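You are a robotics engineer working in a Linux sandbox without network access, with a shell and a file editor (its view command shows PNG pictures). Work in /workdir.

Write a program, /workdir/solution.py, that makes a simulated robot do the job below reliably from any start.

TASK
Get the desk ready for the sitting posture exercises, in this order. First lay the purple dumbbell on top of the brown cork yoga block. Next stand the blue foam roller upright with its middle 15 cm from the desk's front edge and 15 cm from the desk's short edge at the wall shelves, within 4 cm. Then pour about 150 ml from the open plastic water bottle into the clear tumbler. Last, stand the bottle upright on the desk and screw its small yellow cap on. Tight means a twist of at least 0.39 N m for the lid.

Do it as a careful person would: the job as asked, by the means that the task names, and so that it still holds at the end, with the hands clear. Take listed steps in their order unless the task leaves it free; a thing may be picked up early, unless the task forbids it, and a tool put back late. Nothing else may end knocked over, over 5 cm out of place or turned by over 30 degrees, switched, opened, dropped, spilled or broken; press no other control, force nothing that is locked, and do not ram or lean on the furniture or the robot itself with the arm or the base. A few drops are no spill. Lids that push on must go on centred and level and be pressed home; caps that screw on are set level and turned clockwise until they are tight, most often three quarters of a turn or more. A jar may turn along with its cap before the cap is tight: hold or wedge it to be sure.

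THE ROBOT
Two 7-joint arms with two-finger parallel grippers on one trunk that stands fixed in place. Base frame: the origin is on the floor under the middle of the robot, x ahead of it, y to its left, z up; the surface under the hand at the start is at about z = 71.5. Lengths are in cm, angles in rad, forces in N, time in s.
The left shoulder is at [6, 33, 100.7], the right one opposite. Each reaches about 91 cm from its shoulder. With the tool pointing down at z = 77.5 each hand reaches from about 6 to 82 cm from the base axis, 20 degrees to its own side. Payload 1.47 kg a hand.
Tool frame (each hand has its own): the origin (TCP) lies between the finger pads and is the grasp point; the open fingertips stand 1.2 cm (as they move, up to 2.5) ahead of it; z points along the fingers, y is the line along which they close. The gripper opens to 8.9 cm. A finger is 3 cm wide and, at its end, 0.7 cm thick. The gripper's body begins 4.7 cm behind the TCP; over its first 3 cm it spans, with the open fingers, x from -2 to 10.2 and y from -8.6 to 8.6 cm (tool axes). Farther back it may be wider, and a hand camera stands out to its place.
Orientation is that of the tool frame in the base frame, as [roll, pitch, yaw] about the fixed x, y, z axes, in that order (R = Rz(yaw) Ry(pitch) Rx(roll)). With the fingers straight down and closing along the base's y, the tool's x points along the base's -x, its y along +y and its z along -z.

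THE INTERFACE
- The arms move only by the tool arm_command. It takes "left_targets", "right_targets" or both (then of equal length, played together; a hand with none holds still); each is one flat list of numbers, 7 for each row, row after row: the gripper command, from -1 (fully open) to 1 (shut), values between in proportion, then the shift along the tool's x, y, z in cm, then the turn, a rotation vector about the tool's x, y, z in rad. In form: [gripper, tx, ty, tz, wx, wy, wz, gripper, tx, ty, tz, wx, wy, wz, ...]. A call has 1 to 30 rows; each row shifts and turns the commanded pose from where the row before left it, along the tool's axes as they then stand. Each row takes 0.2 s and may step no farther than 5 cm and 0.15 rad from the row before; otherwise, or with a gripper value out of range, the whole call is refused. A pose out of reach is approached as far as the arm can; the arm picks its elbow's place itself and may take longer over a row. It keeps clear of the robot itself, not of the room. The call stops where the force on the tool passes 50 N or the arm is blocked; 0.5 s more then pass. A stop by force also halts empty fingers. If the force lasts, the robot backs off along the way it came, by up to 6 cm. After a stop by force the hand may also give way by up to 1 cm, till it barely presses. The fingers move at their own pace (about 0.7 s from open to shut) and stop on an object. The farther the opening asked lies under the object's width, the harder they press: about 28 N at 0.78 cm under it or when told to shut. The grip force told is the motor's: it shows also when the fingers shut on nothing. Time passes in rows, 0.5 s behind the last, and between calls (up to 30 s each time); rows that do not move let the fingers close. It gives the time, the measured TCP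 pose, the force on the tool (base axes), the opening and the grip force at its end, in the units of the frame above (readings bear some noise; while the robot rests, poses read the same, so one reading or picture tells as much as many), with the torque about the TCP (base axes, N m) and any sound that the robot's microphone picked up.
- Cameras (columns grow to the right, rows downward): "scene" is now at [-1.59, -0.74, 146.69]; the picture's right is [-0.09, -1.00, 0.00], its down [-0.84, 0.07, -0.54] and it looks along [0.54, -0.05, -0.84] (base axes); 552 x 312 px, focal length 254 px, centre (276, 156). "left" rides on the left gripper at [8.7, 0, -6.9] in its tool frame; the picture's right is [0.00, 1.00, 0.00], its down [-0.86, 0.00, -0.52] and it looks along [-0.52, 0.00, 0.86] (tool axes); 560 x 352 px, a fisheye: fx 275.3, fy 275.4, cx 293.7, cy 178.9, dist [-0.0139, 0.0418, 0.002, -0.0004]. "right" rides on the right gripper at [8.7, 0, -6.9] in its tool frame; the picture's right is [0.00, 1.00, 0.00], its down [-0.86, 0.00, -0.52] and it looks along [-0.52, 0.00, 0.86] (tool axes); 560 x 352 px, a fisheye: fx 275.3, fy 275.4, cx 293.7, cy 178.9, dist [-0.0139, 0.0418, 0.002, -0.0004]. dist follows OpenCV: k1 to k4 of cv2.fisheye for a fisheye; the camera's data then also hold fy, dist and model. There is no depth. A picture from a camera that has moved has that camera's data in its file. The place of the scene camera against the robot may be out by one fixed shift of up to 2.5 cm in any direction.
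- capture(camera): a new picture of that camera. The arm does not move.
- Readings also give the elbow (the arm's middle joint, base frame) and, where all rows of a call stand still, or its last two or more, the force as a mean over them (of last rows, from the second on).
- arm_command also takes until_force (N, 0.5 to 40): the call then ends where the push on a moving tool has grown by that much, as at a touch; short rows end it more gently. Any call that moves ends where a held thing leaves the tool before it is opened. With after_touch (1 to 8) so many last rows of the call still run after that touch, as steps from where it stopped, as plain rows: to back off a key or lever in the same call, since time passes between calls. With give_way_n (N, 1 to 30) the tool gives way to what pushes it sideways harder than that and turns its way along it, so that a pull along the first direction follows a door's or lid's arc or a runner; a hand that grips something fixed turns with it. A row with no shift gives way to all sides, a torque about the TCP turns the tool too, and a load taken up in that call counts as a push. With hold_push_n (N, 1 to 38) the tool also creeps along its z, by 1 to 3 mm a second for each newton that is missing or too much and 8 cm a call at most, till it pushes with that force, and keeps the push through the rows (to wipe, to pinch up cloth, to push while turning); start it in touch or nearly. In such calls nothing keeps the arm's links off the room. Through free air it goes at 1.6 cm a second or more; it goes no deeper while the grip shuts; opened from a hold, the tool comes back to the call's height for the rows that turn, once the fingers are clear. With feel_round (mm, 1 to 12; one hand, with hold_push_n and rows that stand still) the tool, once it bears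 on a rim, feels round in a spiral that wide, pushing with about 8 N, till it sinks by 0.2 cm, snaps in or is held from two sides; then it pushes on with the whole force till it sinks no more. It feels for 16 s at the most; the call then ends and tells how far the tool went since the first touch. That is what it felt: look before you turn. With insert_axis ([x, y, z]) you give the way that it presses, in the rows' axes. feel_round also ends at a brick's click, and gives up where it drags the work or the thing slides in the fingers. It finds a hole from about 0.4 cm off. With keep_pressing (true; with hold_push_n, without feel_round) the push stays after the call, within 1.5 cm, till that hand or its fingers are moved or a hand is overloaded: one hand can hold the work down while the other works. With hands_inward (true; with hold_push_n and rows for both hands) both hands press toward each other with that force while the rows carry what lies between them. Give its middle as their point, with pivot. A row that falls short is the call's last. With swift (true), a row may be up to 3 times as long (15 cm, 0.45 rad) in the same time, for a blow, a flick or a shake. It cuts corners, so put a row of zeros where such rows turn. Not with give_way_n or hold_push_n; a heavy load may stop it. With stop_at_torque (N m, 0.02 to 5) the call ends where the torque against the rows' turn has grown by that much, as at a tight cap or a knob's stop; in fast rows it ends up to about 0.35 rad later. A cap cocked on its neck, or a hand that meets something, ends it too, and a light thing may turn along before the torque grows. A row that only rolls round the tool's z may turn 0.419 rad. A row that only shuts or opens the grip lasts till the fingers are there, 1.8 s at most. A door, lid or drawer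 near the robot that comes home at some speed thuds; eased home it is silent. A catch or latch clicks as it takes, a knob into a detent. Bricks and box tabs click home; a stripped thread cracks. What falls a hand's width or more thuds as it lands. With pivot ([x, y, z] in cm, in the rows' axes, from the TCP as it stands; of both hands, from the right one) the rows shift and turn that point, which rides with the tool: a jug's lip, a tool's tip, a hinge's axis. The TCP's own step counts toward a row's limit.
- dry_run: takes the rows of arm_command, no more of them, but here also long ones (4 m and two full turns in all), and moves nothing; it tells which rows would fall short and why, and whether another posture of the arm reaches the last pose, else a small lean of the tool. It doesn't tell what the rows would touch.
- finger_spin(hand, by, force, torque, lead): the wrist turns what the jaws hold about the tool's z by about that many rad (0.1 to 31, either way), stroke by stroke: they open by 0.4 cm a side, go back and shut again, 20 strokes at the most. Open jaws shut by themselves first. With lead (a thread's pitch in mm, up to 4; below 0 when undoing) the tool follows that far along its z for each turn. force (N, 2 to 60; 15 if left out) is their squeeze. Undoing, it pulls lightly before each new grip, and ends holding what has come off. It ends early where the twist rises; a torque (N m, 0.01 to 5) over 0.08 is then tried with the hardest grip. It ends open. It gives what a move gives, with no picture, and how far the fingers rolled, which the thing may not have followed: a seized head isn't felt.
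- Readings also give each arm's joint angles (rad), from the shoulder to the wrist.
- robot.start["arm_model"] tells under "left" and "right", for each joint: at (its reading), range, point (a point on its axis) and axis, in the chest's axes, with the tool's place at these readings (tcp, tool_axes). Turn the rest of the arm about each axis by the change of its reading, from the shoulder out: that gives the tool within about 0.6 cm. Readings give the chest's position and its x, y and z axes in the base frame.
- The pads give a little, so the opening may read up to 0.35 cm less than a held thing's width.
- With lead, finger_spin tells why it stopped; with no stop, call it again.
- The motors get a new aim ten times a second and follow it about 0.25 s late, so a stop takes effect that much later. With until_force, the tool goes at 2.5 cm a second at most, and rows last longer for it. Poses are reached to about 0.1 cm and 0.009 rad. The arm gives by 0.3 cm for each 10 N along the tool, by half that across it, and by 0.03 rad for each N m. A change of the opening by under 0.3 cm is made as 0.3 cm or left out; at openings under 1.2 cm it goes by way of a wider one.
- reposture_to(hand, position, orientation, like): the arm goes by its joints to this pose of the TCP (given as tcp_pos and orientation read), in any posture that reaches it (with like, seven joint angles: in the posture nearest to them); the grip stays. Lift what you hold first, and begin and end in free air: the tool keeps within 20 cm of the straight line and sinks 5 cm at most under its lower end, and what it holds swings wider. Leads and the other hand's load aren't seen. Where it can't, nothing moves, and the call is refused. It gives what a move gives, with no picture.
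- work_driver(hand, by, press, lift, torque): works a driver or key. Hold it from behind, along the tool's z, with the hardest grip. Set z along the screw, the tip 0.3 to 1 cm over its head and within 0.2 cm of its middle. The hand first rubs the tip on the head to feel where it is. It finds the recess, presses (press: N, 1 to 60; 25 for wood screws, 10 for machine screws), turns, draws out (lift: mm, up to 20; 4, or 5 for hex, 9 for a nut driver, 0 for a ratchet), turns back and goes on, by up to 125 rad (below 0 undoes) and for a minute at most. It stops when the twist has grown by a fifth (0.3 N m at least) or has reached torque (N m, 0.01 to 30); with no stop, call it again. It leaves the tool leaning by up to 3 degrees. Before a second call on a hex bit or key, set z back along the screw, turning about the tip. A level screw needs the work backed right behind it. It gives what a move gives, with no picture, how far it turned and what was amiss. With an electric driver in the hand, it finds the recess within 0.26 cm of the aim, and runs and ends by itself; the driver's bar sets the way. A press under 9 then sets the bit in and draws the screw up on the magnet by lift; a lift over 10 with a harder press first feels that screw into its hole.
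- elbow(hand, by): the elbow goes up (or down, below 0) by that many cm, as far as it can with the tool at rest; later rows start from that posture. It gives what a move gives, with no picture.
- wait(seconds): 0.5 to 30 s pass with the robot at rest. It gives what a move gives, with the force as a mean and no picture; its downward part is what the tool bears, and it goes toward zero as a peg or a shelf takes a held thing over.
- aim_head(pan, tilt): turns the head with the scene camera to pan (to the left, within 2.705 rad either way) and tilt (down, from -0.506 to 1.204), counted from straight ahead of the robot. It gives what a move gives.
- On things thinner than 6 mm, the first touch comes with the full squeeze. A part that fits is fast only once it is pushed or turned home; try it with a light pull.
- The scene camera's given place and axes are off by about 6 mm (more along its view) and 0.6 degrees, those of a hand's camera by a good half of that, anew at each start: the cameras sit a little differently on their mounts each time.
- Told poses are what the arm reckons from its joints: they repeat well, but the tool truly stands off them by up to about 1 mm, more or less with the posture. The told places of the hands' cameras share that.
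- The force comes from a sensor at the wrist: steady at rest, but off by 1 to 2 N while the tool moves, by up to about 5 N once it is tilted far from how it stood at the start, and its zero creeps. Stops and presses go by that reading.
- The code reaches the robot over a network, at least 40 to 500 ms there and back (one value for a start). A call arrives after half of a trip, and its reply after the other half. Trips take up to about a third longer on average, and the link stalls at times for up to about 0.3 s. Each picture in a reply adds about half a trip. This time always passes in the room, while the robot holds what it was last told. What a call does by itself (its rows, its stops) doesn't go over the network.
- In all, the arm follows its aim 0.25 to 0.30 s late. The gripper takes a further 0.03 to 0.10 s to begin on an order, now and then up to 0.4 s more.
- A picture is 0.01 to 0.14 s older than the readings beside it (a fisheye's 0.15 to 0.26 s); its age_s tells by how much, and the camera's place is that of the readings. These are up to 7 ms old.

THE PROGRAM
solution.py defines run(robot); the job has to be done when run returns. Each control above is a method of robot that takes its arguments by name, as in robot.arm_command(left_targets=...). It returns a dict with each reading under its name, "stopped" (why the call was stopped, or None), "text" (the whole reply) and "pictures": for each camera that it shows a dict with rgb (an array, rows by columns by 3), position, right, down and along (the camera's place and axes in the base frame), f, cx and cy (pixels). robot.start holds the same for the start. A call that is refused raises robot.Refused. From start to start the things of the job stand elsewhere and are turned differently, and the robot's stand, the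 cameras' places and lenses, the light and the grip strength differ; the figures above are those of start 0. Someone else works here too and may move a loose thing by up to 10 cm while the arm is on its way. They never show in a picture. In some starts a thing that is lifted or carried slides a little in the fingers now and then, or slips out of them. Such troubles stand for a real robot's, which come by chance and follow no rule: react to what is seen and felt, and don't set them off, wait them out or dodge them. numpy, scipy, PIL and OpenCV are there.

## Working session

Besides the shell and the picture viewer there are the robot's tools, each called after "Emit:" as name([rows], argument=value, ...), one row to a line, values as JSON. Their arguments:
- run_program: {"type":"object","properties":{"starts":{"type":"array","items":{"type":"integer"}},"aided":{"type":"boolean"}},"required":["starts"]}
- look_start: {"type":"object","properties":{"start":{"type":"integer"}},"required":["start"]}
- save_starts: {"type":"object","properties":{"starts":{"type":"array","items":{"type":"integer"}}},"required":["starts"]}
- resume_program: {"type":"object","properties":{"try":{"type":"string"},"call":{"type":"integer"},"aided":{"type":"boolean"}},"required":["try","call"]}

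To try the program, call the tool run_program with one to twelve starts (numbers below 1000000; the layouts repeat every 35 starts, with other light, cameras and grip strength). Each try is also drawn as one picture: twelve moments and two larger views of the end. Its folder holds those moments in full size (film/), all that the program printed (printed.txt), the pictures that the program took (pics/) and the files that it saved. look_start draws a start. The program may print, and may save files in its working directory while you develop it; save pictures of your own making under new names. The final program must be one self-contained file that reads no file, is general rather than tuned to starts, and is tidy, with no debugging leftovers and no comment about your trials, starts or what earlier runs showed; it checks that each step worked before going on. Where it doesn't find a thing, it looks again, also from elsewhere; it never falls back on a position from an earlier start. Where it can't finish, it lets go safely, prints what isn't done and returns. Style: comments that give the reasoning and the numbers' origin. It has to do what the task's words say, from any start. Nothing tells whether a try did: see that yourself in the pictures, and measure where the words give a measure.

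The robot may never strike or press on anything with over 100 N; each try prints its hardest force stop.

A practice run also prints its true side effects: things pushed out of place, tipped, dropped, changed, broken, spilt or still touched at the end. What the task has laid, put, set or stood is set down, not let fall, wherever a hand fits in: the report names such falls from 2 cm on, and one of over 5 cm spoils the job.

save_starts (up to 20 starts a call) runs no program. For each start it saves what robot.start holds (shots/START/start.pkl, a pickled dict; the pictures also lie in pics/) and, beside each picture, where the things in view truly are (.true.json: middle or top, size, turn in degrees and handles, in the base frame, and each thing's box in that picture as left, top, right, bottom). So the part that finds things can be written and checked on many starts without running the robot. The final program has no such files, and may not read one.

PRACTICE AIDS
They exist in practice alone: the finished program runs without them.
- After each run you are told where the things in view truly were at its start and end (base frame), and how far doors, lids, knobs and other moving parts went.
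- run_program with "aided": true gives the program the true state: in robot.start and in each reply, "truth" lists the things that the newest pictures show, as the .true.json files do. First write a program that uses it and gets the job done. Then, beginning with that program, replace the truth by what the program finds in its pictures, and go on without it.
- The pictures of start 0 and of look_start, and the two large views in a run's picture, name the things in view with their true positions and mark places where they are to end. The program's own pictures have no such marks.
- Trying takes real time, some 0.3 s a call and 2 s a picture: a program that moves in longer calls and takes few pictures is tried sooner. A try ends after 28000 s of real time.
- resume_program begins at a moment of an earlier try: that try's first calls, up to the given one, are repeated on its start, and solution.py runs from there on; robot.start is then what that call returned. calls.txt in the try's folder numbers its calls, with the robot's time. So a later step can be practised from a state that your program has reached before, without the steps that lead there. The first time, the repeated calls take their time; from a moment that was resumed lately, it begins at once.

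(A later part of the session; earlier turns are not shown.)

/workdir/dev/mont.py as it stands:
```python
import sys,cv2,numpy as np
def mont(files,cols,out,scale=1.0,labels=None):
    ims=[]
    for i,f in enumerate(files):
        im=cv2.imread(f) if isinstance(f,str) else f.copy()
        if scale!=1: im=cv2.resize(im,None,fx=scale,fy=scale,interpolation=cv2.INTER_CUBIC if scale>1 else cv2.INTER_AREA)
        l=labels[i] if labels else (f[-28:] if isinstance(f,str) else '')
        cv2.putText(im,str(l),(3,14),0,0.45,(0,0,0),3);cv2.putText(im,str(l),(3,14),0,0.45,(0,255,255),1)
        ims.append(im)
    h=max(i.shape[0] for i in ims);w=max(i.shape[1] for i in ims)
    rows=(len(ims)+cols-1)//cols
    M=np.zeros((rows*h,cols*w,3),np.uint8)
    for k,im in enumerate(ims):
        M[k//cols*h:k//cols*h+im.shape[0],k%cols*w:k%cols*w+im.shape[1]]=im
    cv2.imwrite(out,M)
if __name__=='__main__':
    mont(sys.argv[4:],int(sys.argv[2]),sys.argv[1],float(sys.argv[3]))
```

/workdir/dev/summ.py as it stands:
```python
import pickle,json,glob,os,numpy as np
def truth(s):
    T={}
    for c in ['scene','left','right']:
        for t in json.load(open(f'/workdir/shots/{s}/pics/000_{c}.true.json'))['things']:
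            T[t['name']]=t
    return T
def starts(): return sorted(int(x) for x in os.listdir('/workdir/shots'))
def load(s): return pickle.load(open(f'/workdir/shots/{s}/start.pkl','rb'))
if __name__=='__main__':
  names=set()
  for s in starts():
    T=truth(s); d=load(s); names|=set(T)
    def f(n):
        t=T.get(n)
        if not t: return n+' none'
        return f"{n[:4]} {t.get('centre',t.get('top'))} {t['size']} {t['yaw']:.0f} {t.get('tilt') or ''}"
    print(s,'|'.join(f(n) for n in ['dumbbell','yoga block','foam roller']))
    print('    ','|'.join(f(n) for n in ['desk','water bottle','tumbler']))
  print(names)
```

View /workdir/tmp/a.png

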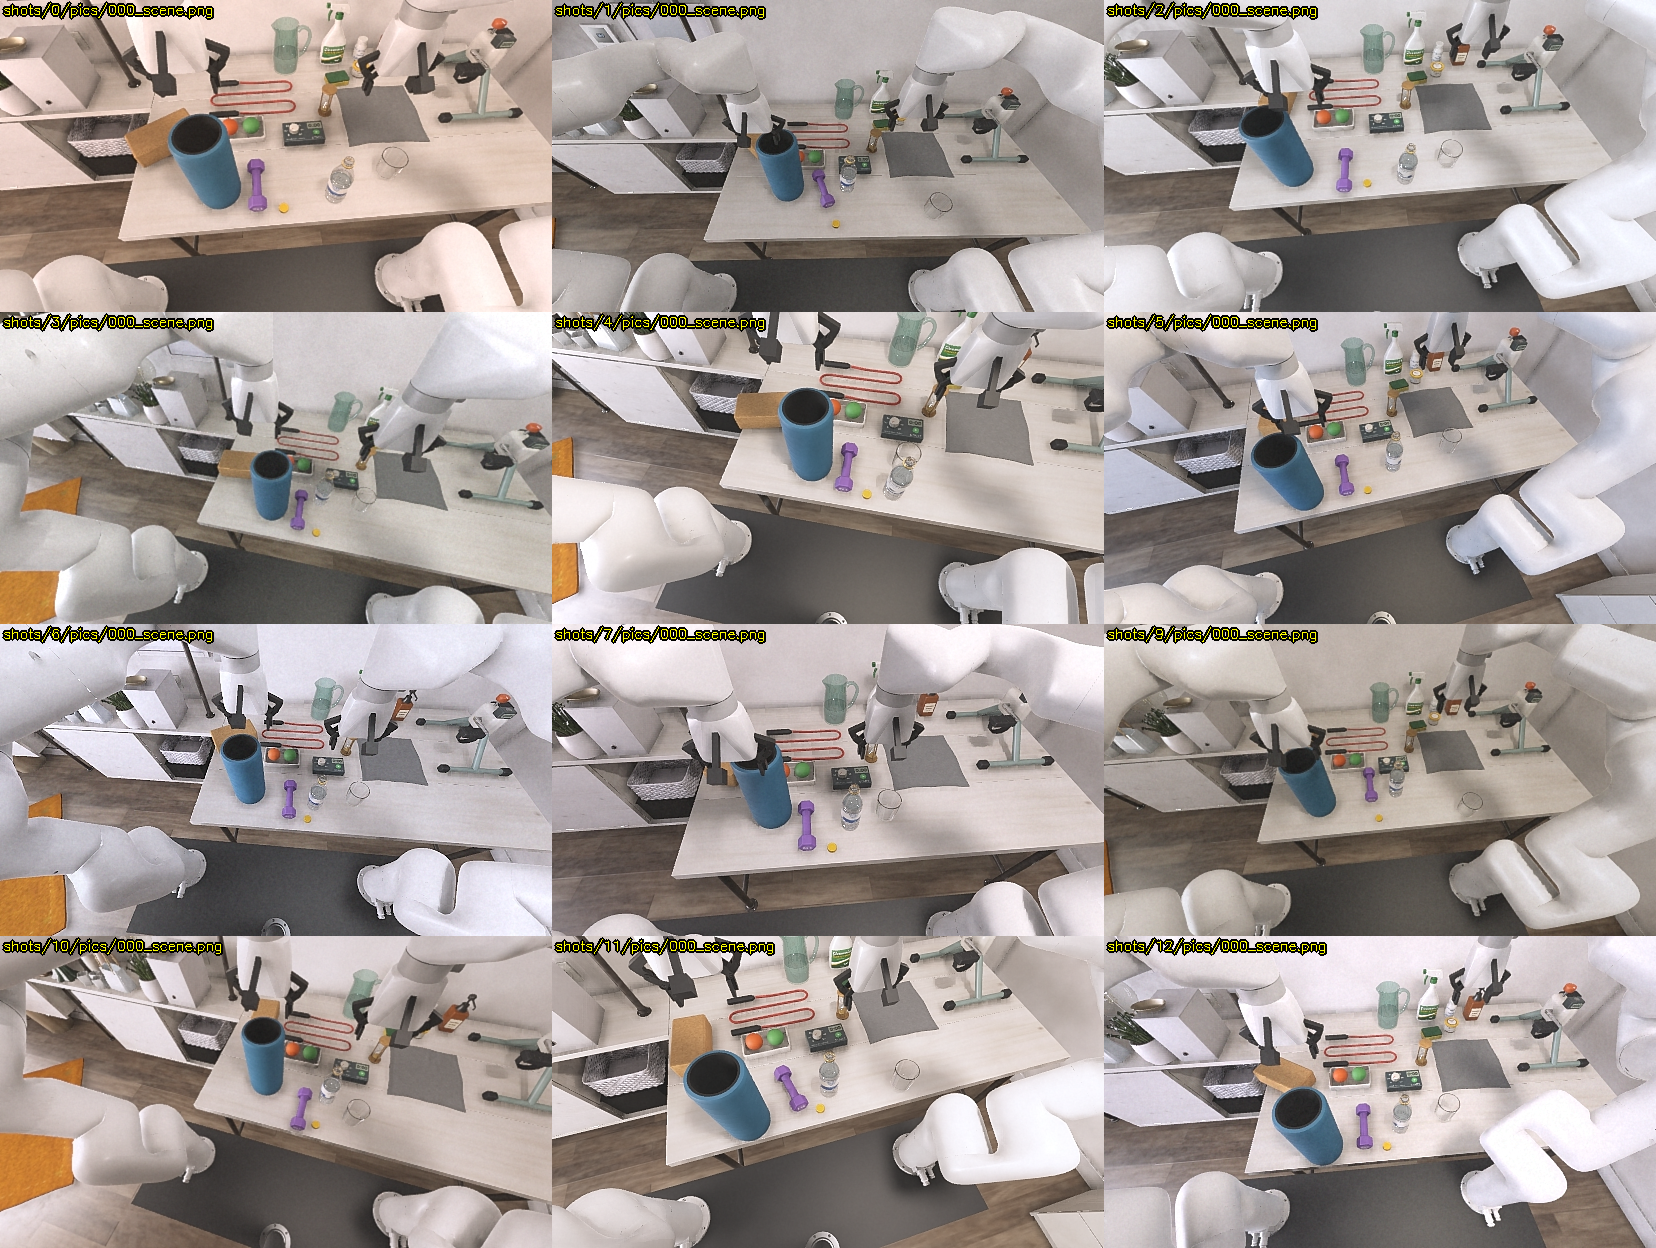

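```bash
cd /workdir; python3 dev/mont.py tmp/a.png 3 1 shots/{13,16,17,18,23,24,28,29,30,31,32,33}/pics/000_scene.png;  python3 dev/mont.py tmp/b.png 2 1.6 shots/{1,4,13}/pics/000_{left,right}.png; python3 - <<'E'
import sys; sys.path.insert(0,'dev')
from summ import *
for s in starts():
    T=truth(s); d=load(s)
    print(s, T.get('lid'), 'f',d['pictures']['scene']['f'],d['pictures']['left']['f'],d['pictures']['right']['f'], d['pictures']['scene']['position'], d['left_tcp_pos'],d['right_tcp_pos'])
for n in ['hourglass','massage ball','sponge','face cloth','stretch timer','left pedal','ball tray','resistance tube grip']:
  for s in starts():
    T=truth(s)
    if n in T: 
        t=T[n];print(n,s,np.round(np.array(t['centre'])-T['desk']['top'],1),t.get('size'),t.get('yaw'))
        if n in ('hourglass','stretch timer') and s>5: break
E
```

```text
0 None f 254.0 275.3 275.3 [ -1.59  -0.74 146.69] [37.04, 12.69, 115.58] [40.18, -28.42, 109.5]
1 {'name': 'lid', 'centre': [29.0, -5.0, 72.1], 'size': [3.2, 3.2, 1.3], 'yaw': -90.0, 'tilt': 0, 'foot_top_z': [71.5, 72.8], 'box': [407, -7, 432, 17]} f 197.5 275.3 275.3 [ -0.61  -0.21 147.73] [42.35, 18.62, 106.03] [43.46, -25.38, 110.14]
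2 {'name': 'lid', 'centre': [34.0, 0.0, 72.1], 'size': [3.2, 3.2, 1.3], 'yaw': -90.0, 'tilt': 0, 'foot_top_z': [71.5, 72.8], 'box': [474, -31, 501, -3]} f 222.6 275.3 275.3 [ -1.65  -0.72 146.63] [36.71, 13.66, 112.7] [54.99, -32.96, 109.63]
3 {'name': 'lid', 'centre': [29.0, -10.0, 72.1], 'size': [3.2, 3.2, 1.3], 'yaw': -90.0, 'tilt': 0, 'foot_top_z': [71.5, 72.8], 'box': [331, 40, 352, 58]} f 188.8 275.3 275.3 [ -1.     1.8  147.48] [36.92, 13.13, 115.52] [34.47, -18.55, 114.81]
4 {'name': 'lid', 'centre': [29.0, -5.0, 72.1], 'size': [3.2, 3.2, 1.3], 'yaw': -90.0, 'tilt': 0, 'foot_top_z': [71.5, 72.8], 'box': [384, -6, 408, 18]} f 242.5 275.3 275.3 [ -2.44   1.4  146.01] [35.85, 15.68, 116.09] [41.71, -20.05, 106.73]
5 {'name': 'lid', 'centre': [34.0, -5.0, 72.1], 'size': [3.2, 3.2, 1.3], 'yaw': -90.0, 'tilt': 0, 'foot_top_z': [71.5, 72.8], 'box': [451, -39, 479, -12]} f 210.3 275.3 275.3 [ -1.98  -1.92 146.5 ] [38.09, 9.11, 109.22] [54.92, -33.05, 109.29]
6 {'name': 'lid', 'centre': [29.0, -10.0, 72.1], 'size': [3.2, 3.2, 1.3], 'yaw': -90.0, 'tilt': 0, 'foot_top_z': [71.5, 72.8], 'box': [328, 32, 349, 52]} f 191.0 275.3 275.3 [ -1.51   0.69 146.76] [37.7, 10.53, 114.4] [35.35, -16.83, 110.94]
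7 {'name': 'lid', 'centre': [34.0, -5.0, 72.1], 'size': [3.2, 3.2, 1.3], 'yaw': -90.0, 'tilt': 0, 'foot_top_z': [71.5, 72.8], 'box': [367, 19, 392, 42]} f 248.6 275.3 275.3 [ -0.63  -0.68 147.74] [36.17, 15.0, 110.18] [42.84, -17.36, 106.35]
9 {'name': 'lid', 'centre': [34.0, -5.0, 72.1], 'size': [3.2, 3.2, 1.3], 'yaw': -90.0, 'tilt': 0, 'foot_top_z': [71.5, 72.8], 'box': [450, -38, 478, -11]} f 192.1 275.3 275.3 [ -1.14  -0.92 147.17] [35.88, 15.65, 111.91] [54.98, -33.0, 109.53]
10 {'name': 'lid', 'centre': [29.0, -5.0, 72.1], 'size': [3.2, 3.2, 1.3], 'yaw': -90.0, 'tilt': 0, 'foot_top_z': [71.5, 72.8], 'box': [325, 22, 345, 42]} f 203.5 275.3 275.3 [ -2.32   2.19 146.26] [36.29, 14.69, 115.57] [37.31, -11.96, 112.4]
11 {'name': 'lid', 'centre': [29.0, -10.0, 72.1], 'size': [3.2, 3.2, 1.3], 'yaw': -90.0, 'tilt': 0, 'foot_top_z': [71.5, 72.8], 'box': [384, 16, 410, 40]} f 241.3 275.3 275.3 [ -2.64  -2.16 145.99] [38.23, 8.51, 116.04] [38.89, -25.08, 106.06]
12 None f 210.1 275.3 275.3 [ -1.54  -0.85 146.75] [35.16, 17.14, 110.93] [54.94, -33.0, 109.61]
13 {'name': 'lid', 'centre': [29.0, -5.0, 72.1], 'size': [3.2, 3.2, 1.3], 'yaw': -90.0, 'tilt': 0, 'foot_top_z': [71.5, 72.8], 'box': [359, 34, 382, 55]} f 256.2 275.3 275.3 [ -1.32   1.35 147.04] [35.6, 16.32, 112.37] [35.5, -16.53, 110.25]
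15 {'name': 'lid', 'centre': [24.0, -10.0, 72.1], 'size': [3.2, 3.2, 1.3], 'yaw': -90.0, 'tilt': 0, 'foot_top_z': [71.5, 72.8], 'box': [376, -16, 400, 6]} f 193.5 275.3 275.3 [ -3.56  -2.18 145.33] [49.16, 7.91, 112.63] [38.83, -25.24, 111.84]
16 {'name': 'lid', 'centre': [34.0, -10.0, 72.1], 'size': [3.2, 3.2, 1.3], 'yaw': -90.0, 'tilt': 0, 'foot_top_z': [71.5, 72.8], 'box': [422, 24, 445, 46]} f 212.8 275.3 275.3 [ -1.55   2.97 147.22] [38.66, 6.25, 114.64] [43.35, -32.96, 109.57]
17 {'name': 'lid', 'centre': [29.0, -5.0, 72.1], 'size': [3.2, 3.2, 1.3], 'yaw': -90.0, 'tilt': 0, 'foot_top_z': [71.5, 72.8], 'box': [307, 17, 327, 34]} f 189.7 275.3 275.3 [ -2.44   2.73 146.3 ] [36.97, 27.82, 116.51] [38.11, -9.31, 115.48]
18 {'name': 'lid', 'centre': [34.0, -10.0, 72.1], 'size': [3.2, 3.2, 1.3], 'yaw': -90.0, 'tilt': 0, 'foot_top_z': [71.5, 72.8], 'box': [374, 48, 395, 68]} f 226.7 275.3 275.3 [ -1.06   1.76 147.39] [37.41, 11.55, 109.18] [38.38, -25.97, 112.17]
19 {'name': 'lid', 'centre': [24.0, -10.0, 72.1], 'size': [3.2, 3.2, 1.3], 'yaw': -90.0, 'tilt': 0, 'foot_top_z': [71.5, 72.8], 'box': [350, 27, 371, 46]} f 194.5 275.3 275.3 [ -1.47  -2.6  147.18] [43.49, 15.63, 106.43] [32.46, -21.96, 113.94]
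20 {'name': 'lid', 'centre': [29.0, -10.0, 72.1], 'size': [3.2, 3.2, 1.3], 'yaw': -90.0, 'tilt': 0, 'foot_top_z': [71.5, 72.8], 'box': [335, 41, 356, 60]} f 208.6 275.3 275.3 [ -2.53  -1.32 145.91] [38.37, 7.73, 116.09] [34.27, -18.92, 111.47]
21 {'name': 'lid', 'centre': [34.0, -5.0, 72.1], 'size': [3.2, 3.2, 1.3], 'yaw': -90.0, 'tilt': 0, 'foot_top_z': [71.5, 72.8], 'box': [445, 28, 467, 50]} f 198.2 275.3 275.3 [ -2.23  -0.15 146.08] [38.13, 8.98, 113.68] [43.38, -33.01, 109.6]
22 None f 210.1 275.3 275.3 [ -1.93   0.37 146.34] [36.09, 15.38, 114.69] [54.97, -33.07, 109.57]
23 None f 227.4 275.3 275.3 [ -1.86   1.49 146.52] [38.25, 8.35, 113.19] [43.37, -33.02, 109.56]
24 {'name': 'lid', 'centre': [34.0, -5.0, 72.1], 'size': [3.2, 3.2, 1.3], 'yaw': -90.0, 'tilt': 0, 'foot_top_z': [71.5, 72.8], 'box': [350, 15, 375, 38]} f 253.5 275.3 275.3 [ -1.9    2.48 146.71] [37.35, 11.8, 116.32] [43.66, -15.29, 106.86]
25 None f 195.2 275.3 275.3 [ -2.28  -0.66 146.05] [47.49, 22.61, 112.75] [54.95, -33.02, 109.61]
26 {'name': 'lid', 'centre': [34.0, -5.0, 72.1], 'size': [3.2, 3.2, 1.3], 'yaw': -90.0, 'tilt': 0, 'foot_top_z': [71.5, 72.8], 'box': [449, -41, 476, -14]} f 204.1 275.3 275.3 [ -1.72  -0.81 146.57] [37.49, 11.28, 113.73] [54.97, -33.04, 109.61]
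27 {'name': 'lid', 'centre': [29.0, -5.0, 72.1], 'size': [3.2, 3.2, 1.3], 'yaw': -90.0, 'tilt': 0, 'foot_top_z': [71.5, 72.8], 'box': [358, 37, 379, 57]} f 245.6 275.3 275.3 [ -1.54  -0.43 146.72] [37.28, 11.99, 108.28] [35.24, -16.93, 111.96]
28 {'name': 'lid', 'centre': [29.0, 0.0, 72.1], 'size': [3.2, 3.2, 1.3], 'yaw': -90.0, 'tilt': 0, 'foot_top_z': [71.5, 72.8], 'box': [483, -65, 515, -33]} f 249.3 275.3 275.3 [ -1.99   3.48 146.96] [39.11, 24.75, 107.28] [54.98, -32.99, 107.31]
29 {'name': 'lid', 'centre': [34.0, -10.0, 72.1], 'size': [3.2, 3.2, 1.3], 'yaw': -90.0, 'tilt': 0, 'foot_top_z': [71.5, 72.8], 'box': [371, 43, 395, 65]} f 255.0 275.3 275.3 [ -2.06  -1.81 146.4 ] [37.12, 12.49, 108.11] [39.42, -24.2, 107.49]
30 None f 257.5 275.3 275.3 [ -0.7   -0.82 147.67] [37.06, 12.69, 111.4] [33.1, -21.01, 116.86]
31 {'name': 'lid', 'centre': [34.0, -5.0, 72.1], 'size': [3.2, 3.2, 1.3], 'yaw': -90.0, 'tilt': 0, 'foot_top_z': [71.5, 72.8], 'box': [347, 61, 367, 80]} f 220.1 275.3 275.3 [ -2.3   -1.63 146.17] [42.45, 18.5, 106.23] [35.38, -16.81, 114.59]
32 {'name': 'lid', 'centre': [29.0, -10.0, 72.1], 'size': [3.2, 3.2, 1.3], 'yaw': -90.0, 'tilt': 0, 'foot_top_z': [71.5, 72.8], 'box': [350, 52, 369, 71]} f 195.0 275.3 275.3 [ -2.45  -0.21 145.9 ] [38.31, 7.67, 113.8] [32.31, -22.2, 115.35]
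33 None f 221.6 275.3 275.3 [ -1.98  -2.03 146.52] [37.62, 10.9, 115.61] [54.96, -33.0, 109.59]
35 {'name': 'lid', 'centre': [29.0, -5.0, 72.1], 'size': [3.2, 3.2, 1.3], 'yaw': -90.0, 'tilt': 0, 'foot_top_z': [71.5, 72.8], 'box': [360, 42, 379, 60]} f 208.2 275.3 275.3 [ -2.89  -0.   145.55] [37.31, 11.91, 111.28] [34.01, -19.42, 116.81]
36 {'name': 'lid', 'centre': [29.0, -5.0, 72.1], 'size': [3.2, 3.2, 1.3], 'yaw': -90.0, 'tilt': 0, 'foot_top_z': [71.5, 72.8], 'box': [388, -2, 415, 23]} f 195.6 275.3 275.3 [ -1.68  -1.76 146.76] [35.6, 16.44, 110.46] [41.47, -20.5, 106.14]
37 {'name': 'lid', 'centre': [34.0, 0.0, 72.1], 'size': [3.2, 3.2, 1.3], 'yaw': -90.0, 'tilt': 0, 'foot_top_z': [71.5, 72.8], 'box': [477, 34, 500, 54]} f 227.5 275.3 275.3 [ -0.96   2.94 147.87] [41.29, 20.93, 106.57] [43.37, -33.0, 106.63]
hourglass 0 [2.  4.5 6.2] [5.6, 5.6, 12.5] -90.0
hourglass 1 [2.  4.5 6.2] [5.6, 5.6, 12.5] -90.0
hourglass 2 [2.  4.5 6.2] [5.6, 5.6, 12.5] -90.0
hourglass 4 [2.  4.5 6.2] [5.6, 5.6, 12.5] -90.0
hourglass 5 [2.  4.5 6.2] [5.6, 5.6, 12.5] -90.0
hourglass 7 [2.  4.5 6.2] [5.6, 5.6, 12.5] -90.0
massage ball 1 [-5.5 34.   3.7] [6.3, 6.3, 6.3] -90.0
massage ball 4 [-5.5 34.   3.7] [6.3, 6.3, 6.3] -90.0
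massage ball 5 [-5.5 34.   3.7] [6.3, 6.3, 6.3] -90.0
massage ball 7 [-5.5 34.   3.7] [6.3, 6.3, 6.3] -90.0
massage ball 11 [-5.5 34.   3.7] [6.3, 6.3, 6.3] -90.0
massage ball 12 [-5.5 34.   3.7] [6.3, 6.3, 6.3] -90.0
massage ball 15 [-5.5 34.   3.7] [6.3, 6.3, 6.3] -90.0
massage ball 18 [-5.5 42.   3.7] [6.3, 6.3, 6.3] -90.0
massage ball 19 [-5.5 34.   3.7] [6.3, 6.3, 6.3] -90.0
massage ball 23 [-5.5 34.   3.7] [6.3, 6.3, 6.3] -90.0
massage ball 24 [-5.5 34.   3.7] [6.3, 6.3, 6.3] -90.0
massage ball 25 [-5.5 34.   3.7] [6.3, 6.3, 6.3] -90.0
massage ball 27 [-5.5 34.   3.7] [6.3, 6.3, 6.3] -90.0
massage ball 28 [-5.5 34.   3.7] [6.3, 6.3, 6.3] -90.0
massage ball 29 [-5.5 42.   3.7] [6.3, 6.3, 6.3] -90.0
massage ball 30 [-5.5 42.   3.7] [6.3, 6.3, 6.3] -90.0
massage ball 31 [-5.5 34.   3.7] [6.3, 6.3, 6.3] -90.0
massage ball 32 [-5.5 42.   3.7] [6.3, 6.3, 6.3] -90.0
massage ball 35 [-5.5 34.   3.7] [6.3, 6.3, 6.3] -90.0
massage ball 36 [-5.5 34.   3.7] [6.3, 6.3, 6.3] -90.0
massage ball 37 [-5.5 34.   3.7] [6.3, 6.3, 6.3] -90.0
sponge 12 [19.5 -4.   1.6] None None
face cloth 2 [ -0.4 -17.1   0.3] None None
face cloth 5 [ -0.4 -17.1   0.3] None None
face cloth 9 [ -0.4 -17.1   0.3] None None
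face cloth 12 [ -0.4 -17.1   0.3] None None
face cloth 22 [ -0.4 -17.1   0.3] None None
face cloth 25 [ -0.4 -17.1   0.3] None None
face cloth 26 [ -0.4 -17.1   0.3] None None
face cloth 28 [ -0.4 -17.1   0.3] None None
stretch timer 0 [-9.5 15.   1.8] [15.0, 9.0, 3.6] -90.0
stretch timer 1 [-9.5 15.   1.8] [15.0, 9.0, 3.6] -90.0
stretch timer 2 [-9.5 15.   1.8] [15.0, 9.0, 3.6] -90.0
stretch timer 4 [-9.5 15.   1.8] [15.0, 9.0, 3.6] -90.0
stretch timer 5 [-9.5 15.   1.8] [15.0, 9.0, 3.6] -90.0
stretch timer 6 [-9.5 15.   1.8] [15.0, 9.0, 3.6] -90.0
left pedal 2 [  0.5 -43.8  18.1] None None
left pedal 28 [  0.5 -43.8  18.1] None None
ball tray 1 [-5.5 38.   1.5] [18.0, 11.0, 3.0] -90.0
ball tray 12 [-5.5 38.   1.5] [18.0, 11.0, 3.0] -90.0
ball tray 15 [-5.5 38.   1.5] [18.0, 11.0, 3.0] -90.0
ball tray 19 [-5.5 38.   1.5] [18.0, 11.0, 3.0] -90.0
ball tray 23 [-5.5 38.   1.5] [18.0, 11.0, 3.0] -90.0
ball tray 25 [-5.5 38.   1.5] [18.0, 11.0, 3.0] -90.0
ball tray 27 [-5.5 38.   1.5] [18.0, 11.0, 3.0] -90.0
ball tray 28 [-5.5 38.   1.5] [18.0, 11.0, 3.0] -90.0
ball tray 31 [-5.5 38.   1.5] [18.0, 11.0, 3.0] -90.0
ball tray 37 [-5.5 38.   1.5] [18.0, 11.0, 3.0] -90.0
resistance tube grip 1 [ 3.3 44.6  1.3] [11.8, 2.6, 2.6] -90.0
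resistance tube grip 15 [ 3.3 44.6  1.3] [11.8, 2.6, 2.6] -90.0
resistance tube grip 19 [ 3.3 44.6  1.3] [11.8, 2.6, 2.6] -90.0
```

View /workdir/tmp/a.png

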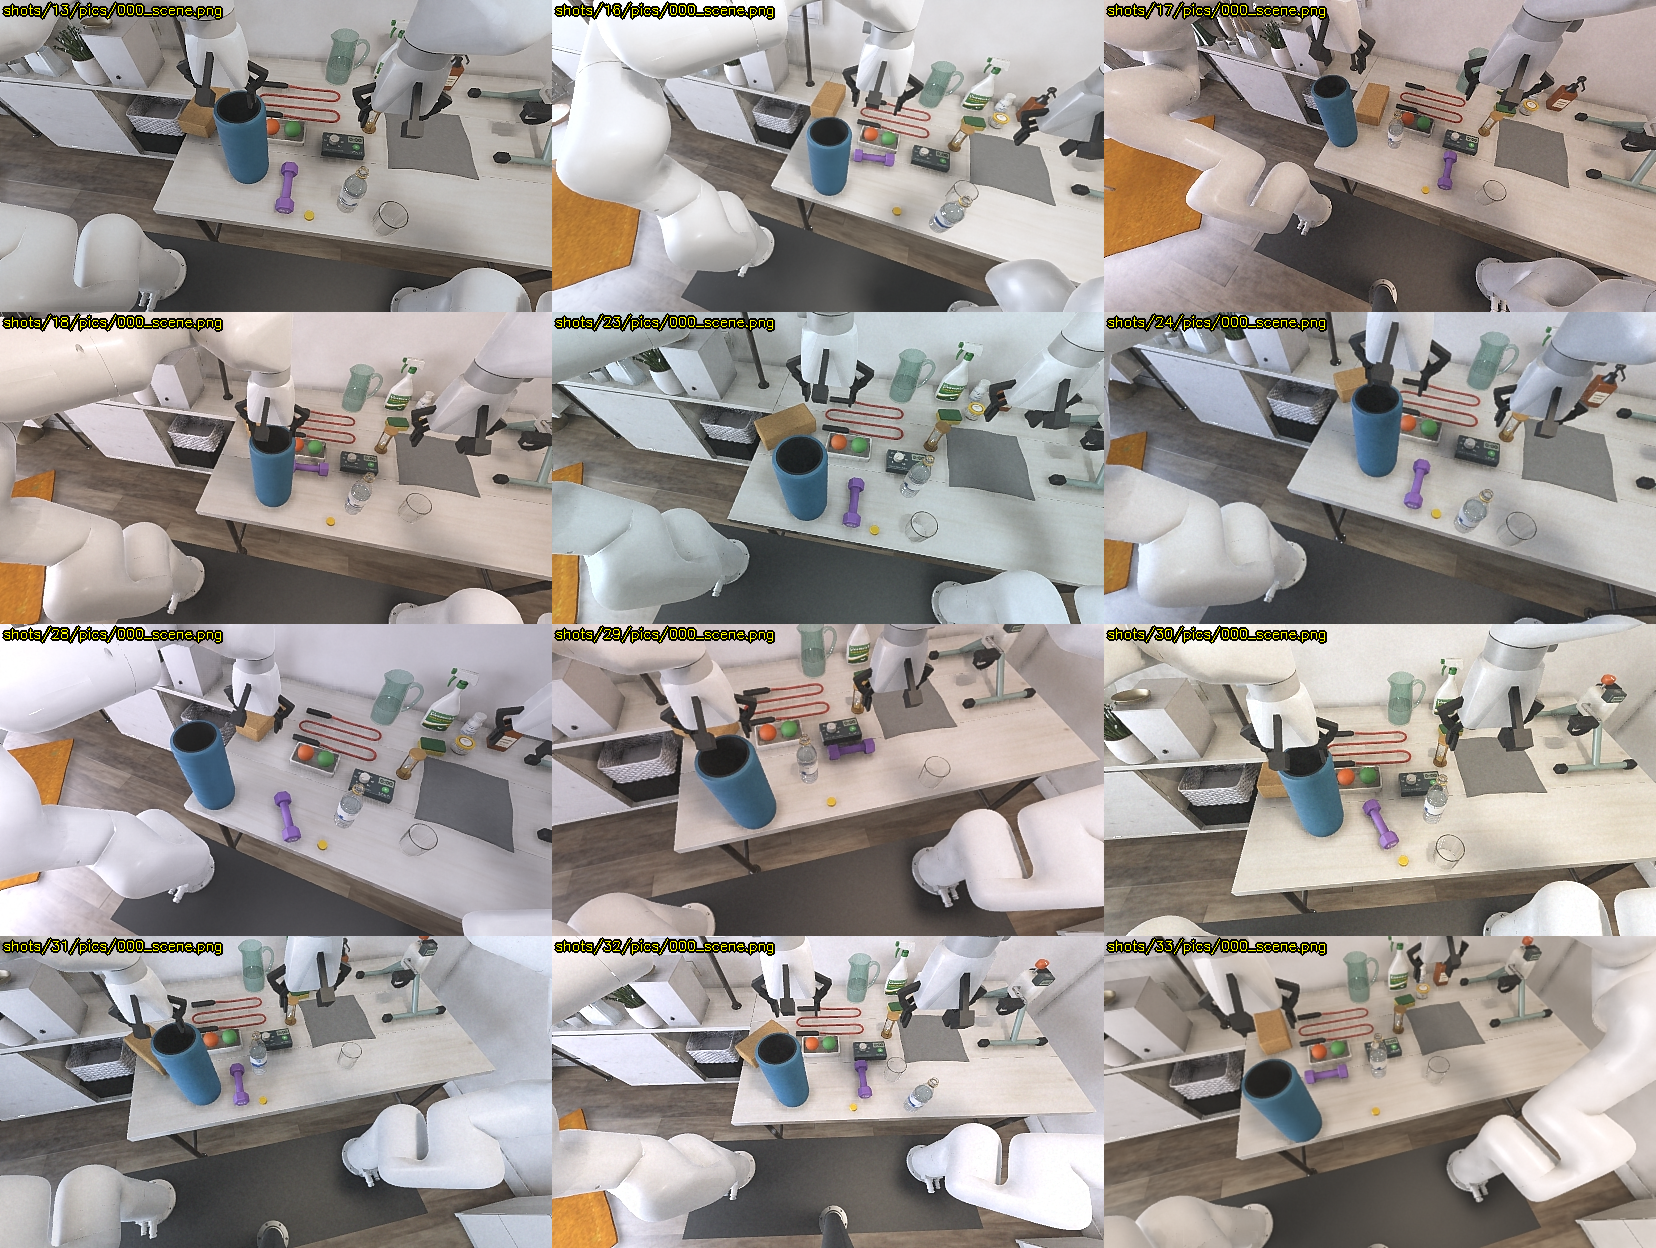

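View /workdir/tmp/b.png

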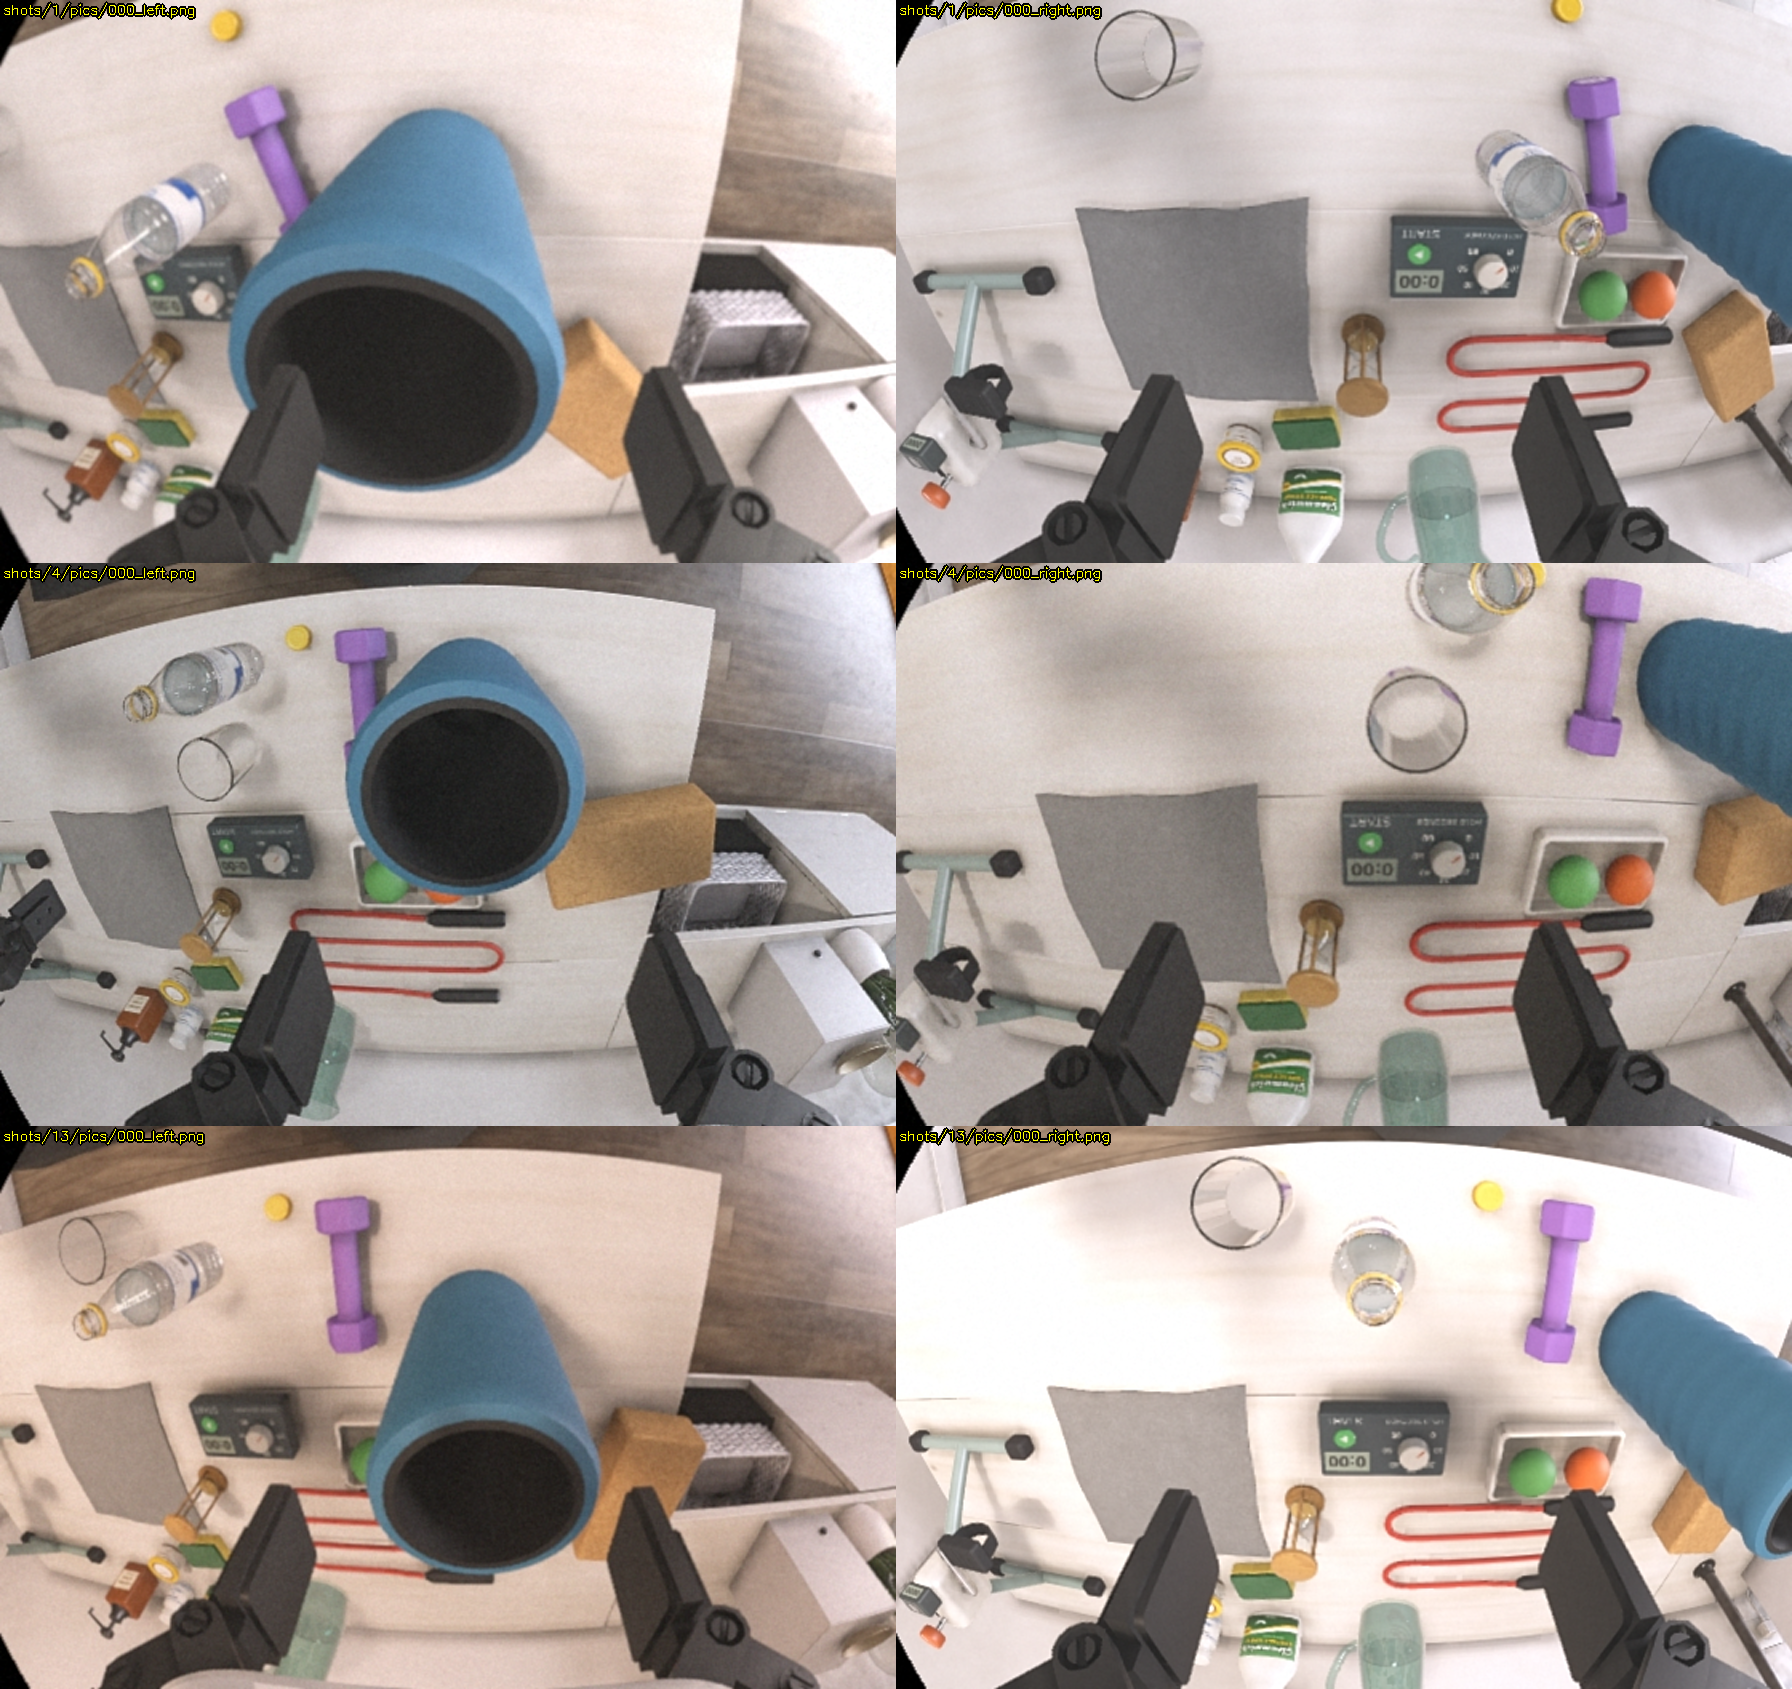

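```bash
cd /workdir; cat > solution.py <<'E'
import time, os, numpy as np
def show(tag,r):
    print('---',tag,list(r.keys()) if tag=='first' else '', list(r.get('pictures',{}).keys()))
    print(r['text'])
def run(robot):
    print(os.getcwd(), [a for a in dir(robot) if not a.startswith('_')])
    print(robot.start.get('truth'))
    r=robot.arm_command(left_targets=[-1,0,0,-3,0,0,0]*2,right_targets=[-1,0,0,-3,0,0,0]*2); show('first',r)
    r=robot.dry_run(left_targets=[-1,-40,0,20,0,0,0,-1,-20,0,0,0,0,0]); print(r)
    r=robot.dry_run(left_targets=[-1,-10,0,0,0,0,0]); print(r)
    for i in range(12):
        r=robot.wait(seconds=[0.5,1,3][i%3]); print(r['clock'],r['left_force'],r['right_force'],r['left_wrist_torque'])
    show('wait',r)
    for i in range(8):
        r=robot.wait(seconds=20); print(r['clock'],r['left_force'],r['right_force'],r['left_wrist_torque'])
    r=robot.capture(camera='left'); show('cap',r)
    r=robot.aim_head(pan=0.9,tilt=0.7); show('head',r)
    r=robot.aim_head(pan=-0.9,tilt=0.7)
    r=robot.aim_head(pan=0.0,tilt=0.5)
    r=robot.aim_head(pan=1.3,tilt=0.3)
    r=robot.aim_head(pan=-1.6,tilt=0.5)
    r=robot.aim_head(pan=3.0-0.3,tilt=0.8)
    r=robot.aim_head(pan=0,tilt=1.2)
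    r=robot.elbow(hand='left',by=-5); show('elbow',r)
    r=robot.reposture_to(hand='right',position=[40,-30,110],orientation=[3.14159,0,0]); show('repost',r)
    r=robot.arm_command(right_targets=[0,0,0,0,0,0,0]); show('grip',r)
E
```

```text
(no output)
```

Emit:
run_program(starts=[0], aided=true)

```text
start 0: the program ran to its end; ended at 215 s after 34 calls; force stops 0; side effects: none; picture: runs/004_start0/film.png
truly, at the start (base frame, cm): dumbbell middle [37.0, 3.0, 74.1], turned 0.0 degrees; yoga block middle [58.4, 35.2, 75.2], turned -59.0 degrees; foam roller middle [37.0, 15.0, 86.5], turned -90.0 degrees; desk top [66.5, -30.0, 71.5], turned -90.0 degrees; water bottle middle [32.2, -21.8, 82.1], turned -127.0 degrees; tumbler middle [39.4, -41.1, 76.1], turned -98.0 degrees; start key middle [55.7, -19.5, 75.1], slid to -0.0 (shut 0.0, open 0.2); timer dial middle [57.4, -11.6, 75.9], turned to 0.0 degrees (shut 0.0, open 270.0); stretch timer middle [57.0, -15.0, 73.3], turned -90.0 degrees; hourglass middle [68.5, -25.5, 77.7], turned -90.0 degrees
truly, at the end (base frame, cm): dumbbell middle [37.0, 3.0, 74.1], turned 0.0 degrees; yoga block middle [58.4, 35.2, 75.2], turned -59.0 degrees; foam roller middle [37.0, 15.0, 86.5], turned -90.0 degrees; desk top [66.5, -30.0, 71.5], turned -90.0 degrees; water bottle middle [32.2, -21.8, 82.1], turned -127.0 degrees; tumbler middle [39.4, -41.1, 76.1], turned -98.0 degrees; start key middle [55.7, -19.5, 75.1], slid to -0.0 (shut 0.0, open 0.2); timer dial middle [57.4, -11.6, 75.9], turned to 0.0 degrees (shut 0.0, open 270.0); stretch timer middle [57.0, -15.0, 73.3], turned -90.0 degrees; hourglass middle [68.5, -25.5, 77.7], turned -90.0 degrees
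truly, parts that move: start key slides from 0 (shut) to 2 (open) mm: -0 at the start, -0 to -0 on the way, -0 at the end; timer dial turns from 0 (shut) to 270 (open) degrees: 0 at the start, 0 to 0 on the way, 0 at the end
[0.0, 1.0, 0.0], [0.0, 0.0, 1.0]]
head pan, tilt: [0.899, 0.7]
--- elbow  []
clock: 210.4
left_tcp_pos: [37.02, 12.71, 121.56]
left_orientation: [3.141, 0.0, -3.141]
left_force: [0.4, -0.8, 0.3]
left_wrist_torque: [0.13, 0.07, 0.0]
left_gripper_width: 8.89
left_grasp_force: 0.1
left_joint angles: [2.173, -0.665, -0.895, 1.522, -0.562, 2.009, -2.007]
left_elbow: [18.2, 43.51, 125.8]
right_tcp_pos: [40.17, -28.45, 115.53]
right_orientation: [-3.14, 0.002, -3.141]
right_force: [0.0, -0.2, -0.1]
right_wrist_torque: [0.03, -0.01, -0.01]
right_gripper_width: 8.89
right_grasp_force: 0.2
right_joint angles: [1.508, -0.775, -0.782, 1.85, -0.541, 1.854, -2.417]
right_elbow: [8.6, -50.99, 124.2]
chest position: [0.01, -0.02, 100.7]
chest axes: [[1.0, -0.0001, 0.0], [0.0001, 1.0, 0.0], [0.0, 0.0, 1.0]]
head pan, tilt: [0.0, 1.201]
--- repost  []
clock: 213.7
left_tcp_pos: [37.03, 12.71, 121.55]
left_orientation: [3.141, 0.002, -3.141]
left_force: [0.4, -0.9, 0.6]
left_wrist_torque: [0.14, 0.07, 0.0]
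left_gripper_width: 8.89
left_grasp_force: 0.0
left_joint angles: [2.169, -0.663, -0.895, 1.522, -0.56, 2.007, -2.009]
left_elbow: [18.11, 43.51, 125.79]
right_tcp_pos: [40.02, -30.01, 110.04]
right_orientation: [-3.14, 0.002, -0.005]
right_force: [0.1, 0.0, 0.3]
right_wrist_torque: [0.01, 0.0, 0.0]
right_gripper_width: 8.89
right_grasp_force: 0.0
right_joint angles: [-0.571, -0.531, 0.476, 2.086, 0.236, 1.539, -0.155]
right_elbow: [-1.8, -25.09, 128.31]
chest position: [0.01, -0.02, 100.7]
chest axes: [[1.0, 0.0, -0.0001], [0.0, 1.0, 0.0], [0.0001, 0.0, 1.0]]
head pan, tilt: [0.0, 1.201]
--- grip  []
clock: 214.9
left_tcp_pos: [37.02, 12.71, 121.56]
left_orientation: [3.141, 0.0, -3.141]
left_force: [0.2, -1.0, 0.6]
left_mean force: [0.25, -0.91, 0.59]
left_wrist_torque: [0.16, 0.04, 0.0]
left_gripper_width: 8.89
left_grasp_force: 0.1
left_joint angles: [2.169, -0.663, -0.895, 1.522, -0.56, 2.007, -2.009]
left_elbow: [18.11, 43.51, 125.79]
right_tcp_pos: [40.01, -30.02, 110.02]
right_orientation: [-3.14, 0.002, 0.0]
right_force: [-0.2, -0.1, -0.1]
right_mean force: [-0.14, 0.04, -0.02]
right_wrist_torque: [0.01, -0.04, -0.01]
right_gripper_width: 4.39
right_grasp_force: 0.2
right_joint angles: [-0.569, -0.529, 0.475, 2.086, 0.236, 1.539, -0.159]
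right_elbow: [-1.8, -25.2, 128.39]
right joints allow a turn about the tool's z of: [4.363, -3.142]
chest position: [-0.0, -0.02, 100.7]
chest axes: [[1.0, 0.0, 0.0], [0.0, 1.0, 0.0], [0.0, 0.0, 1.0]]
head pan, tilt: [0.0, 1.201]
```

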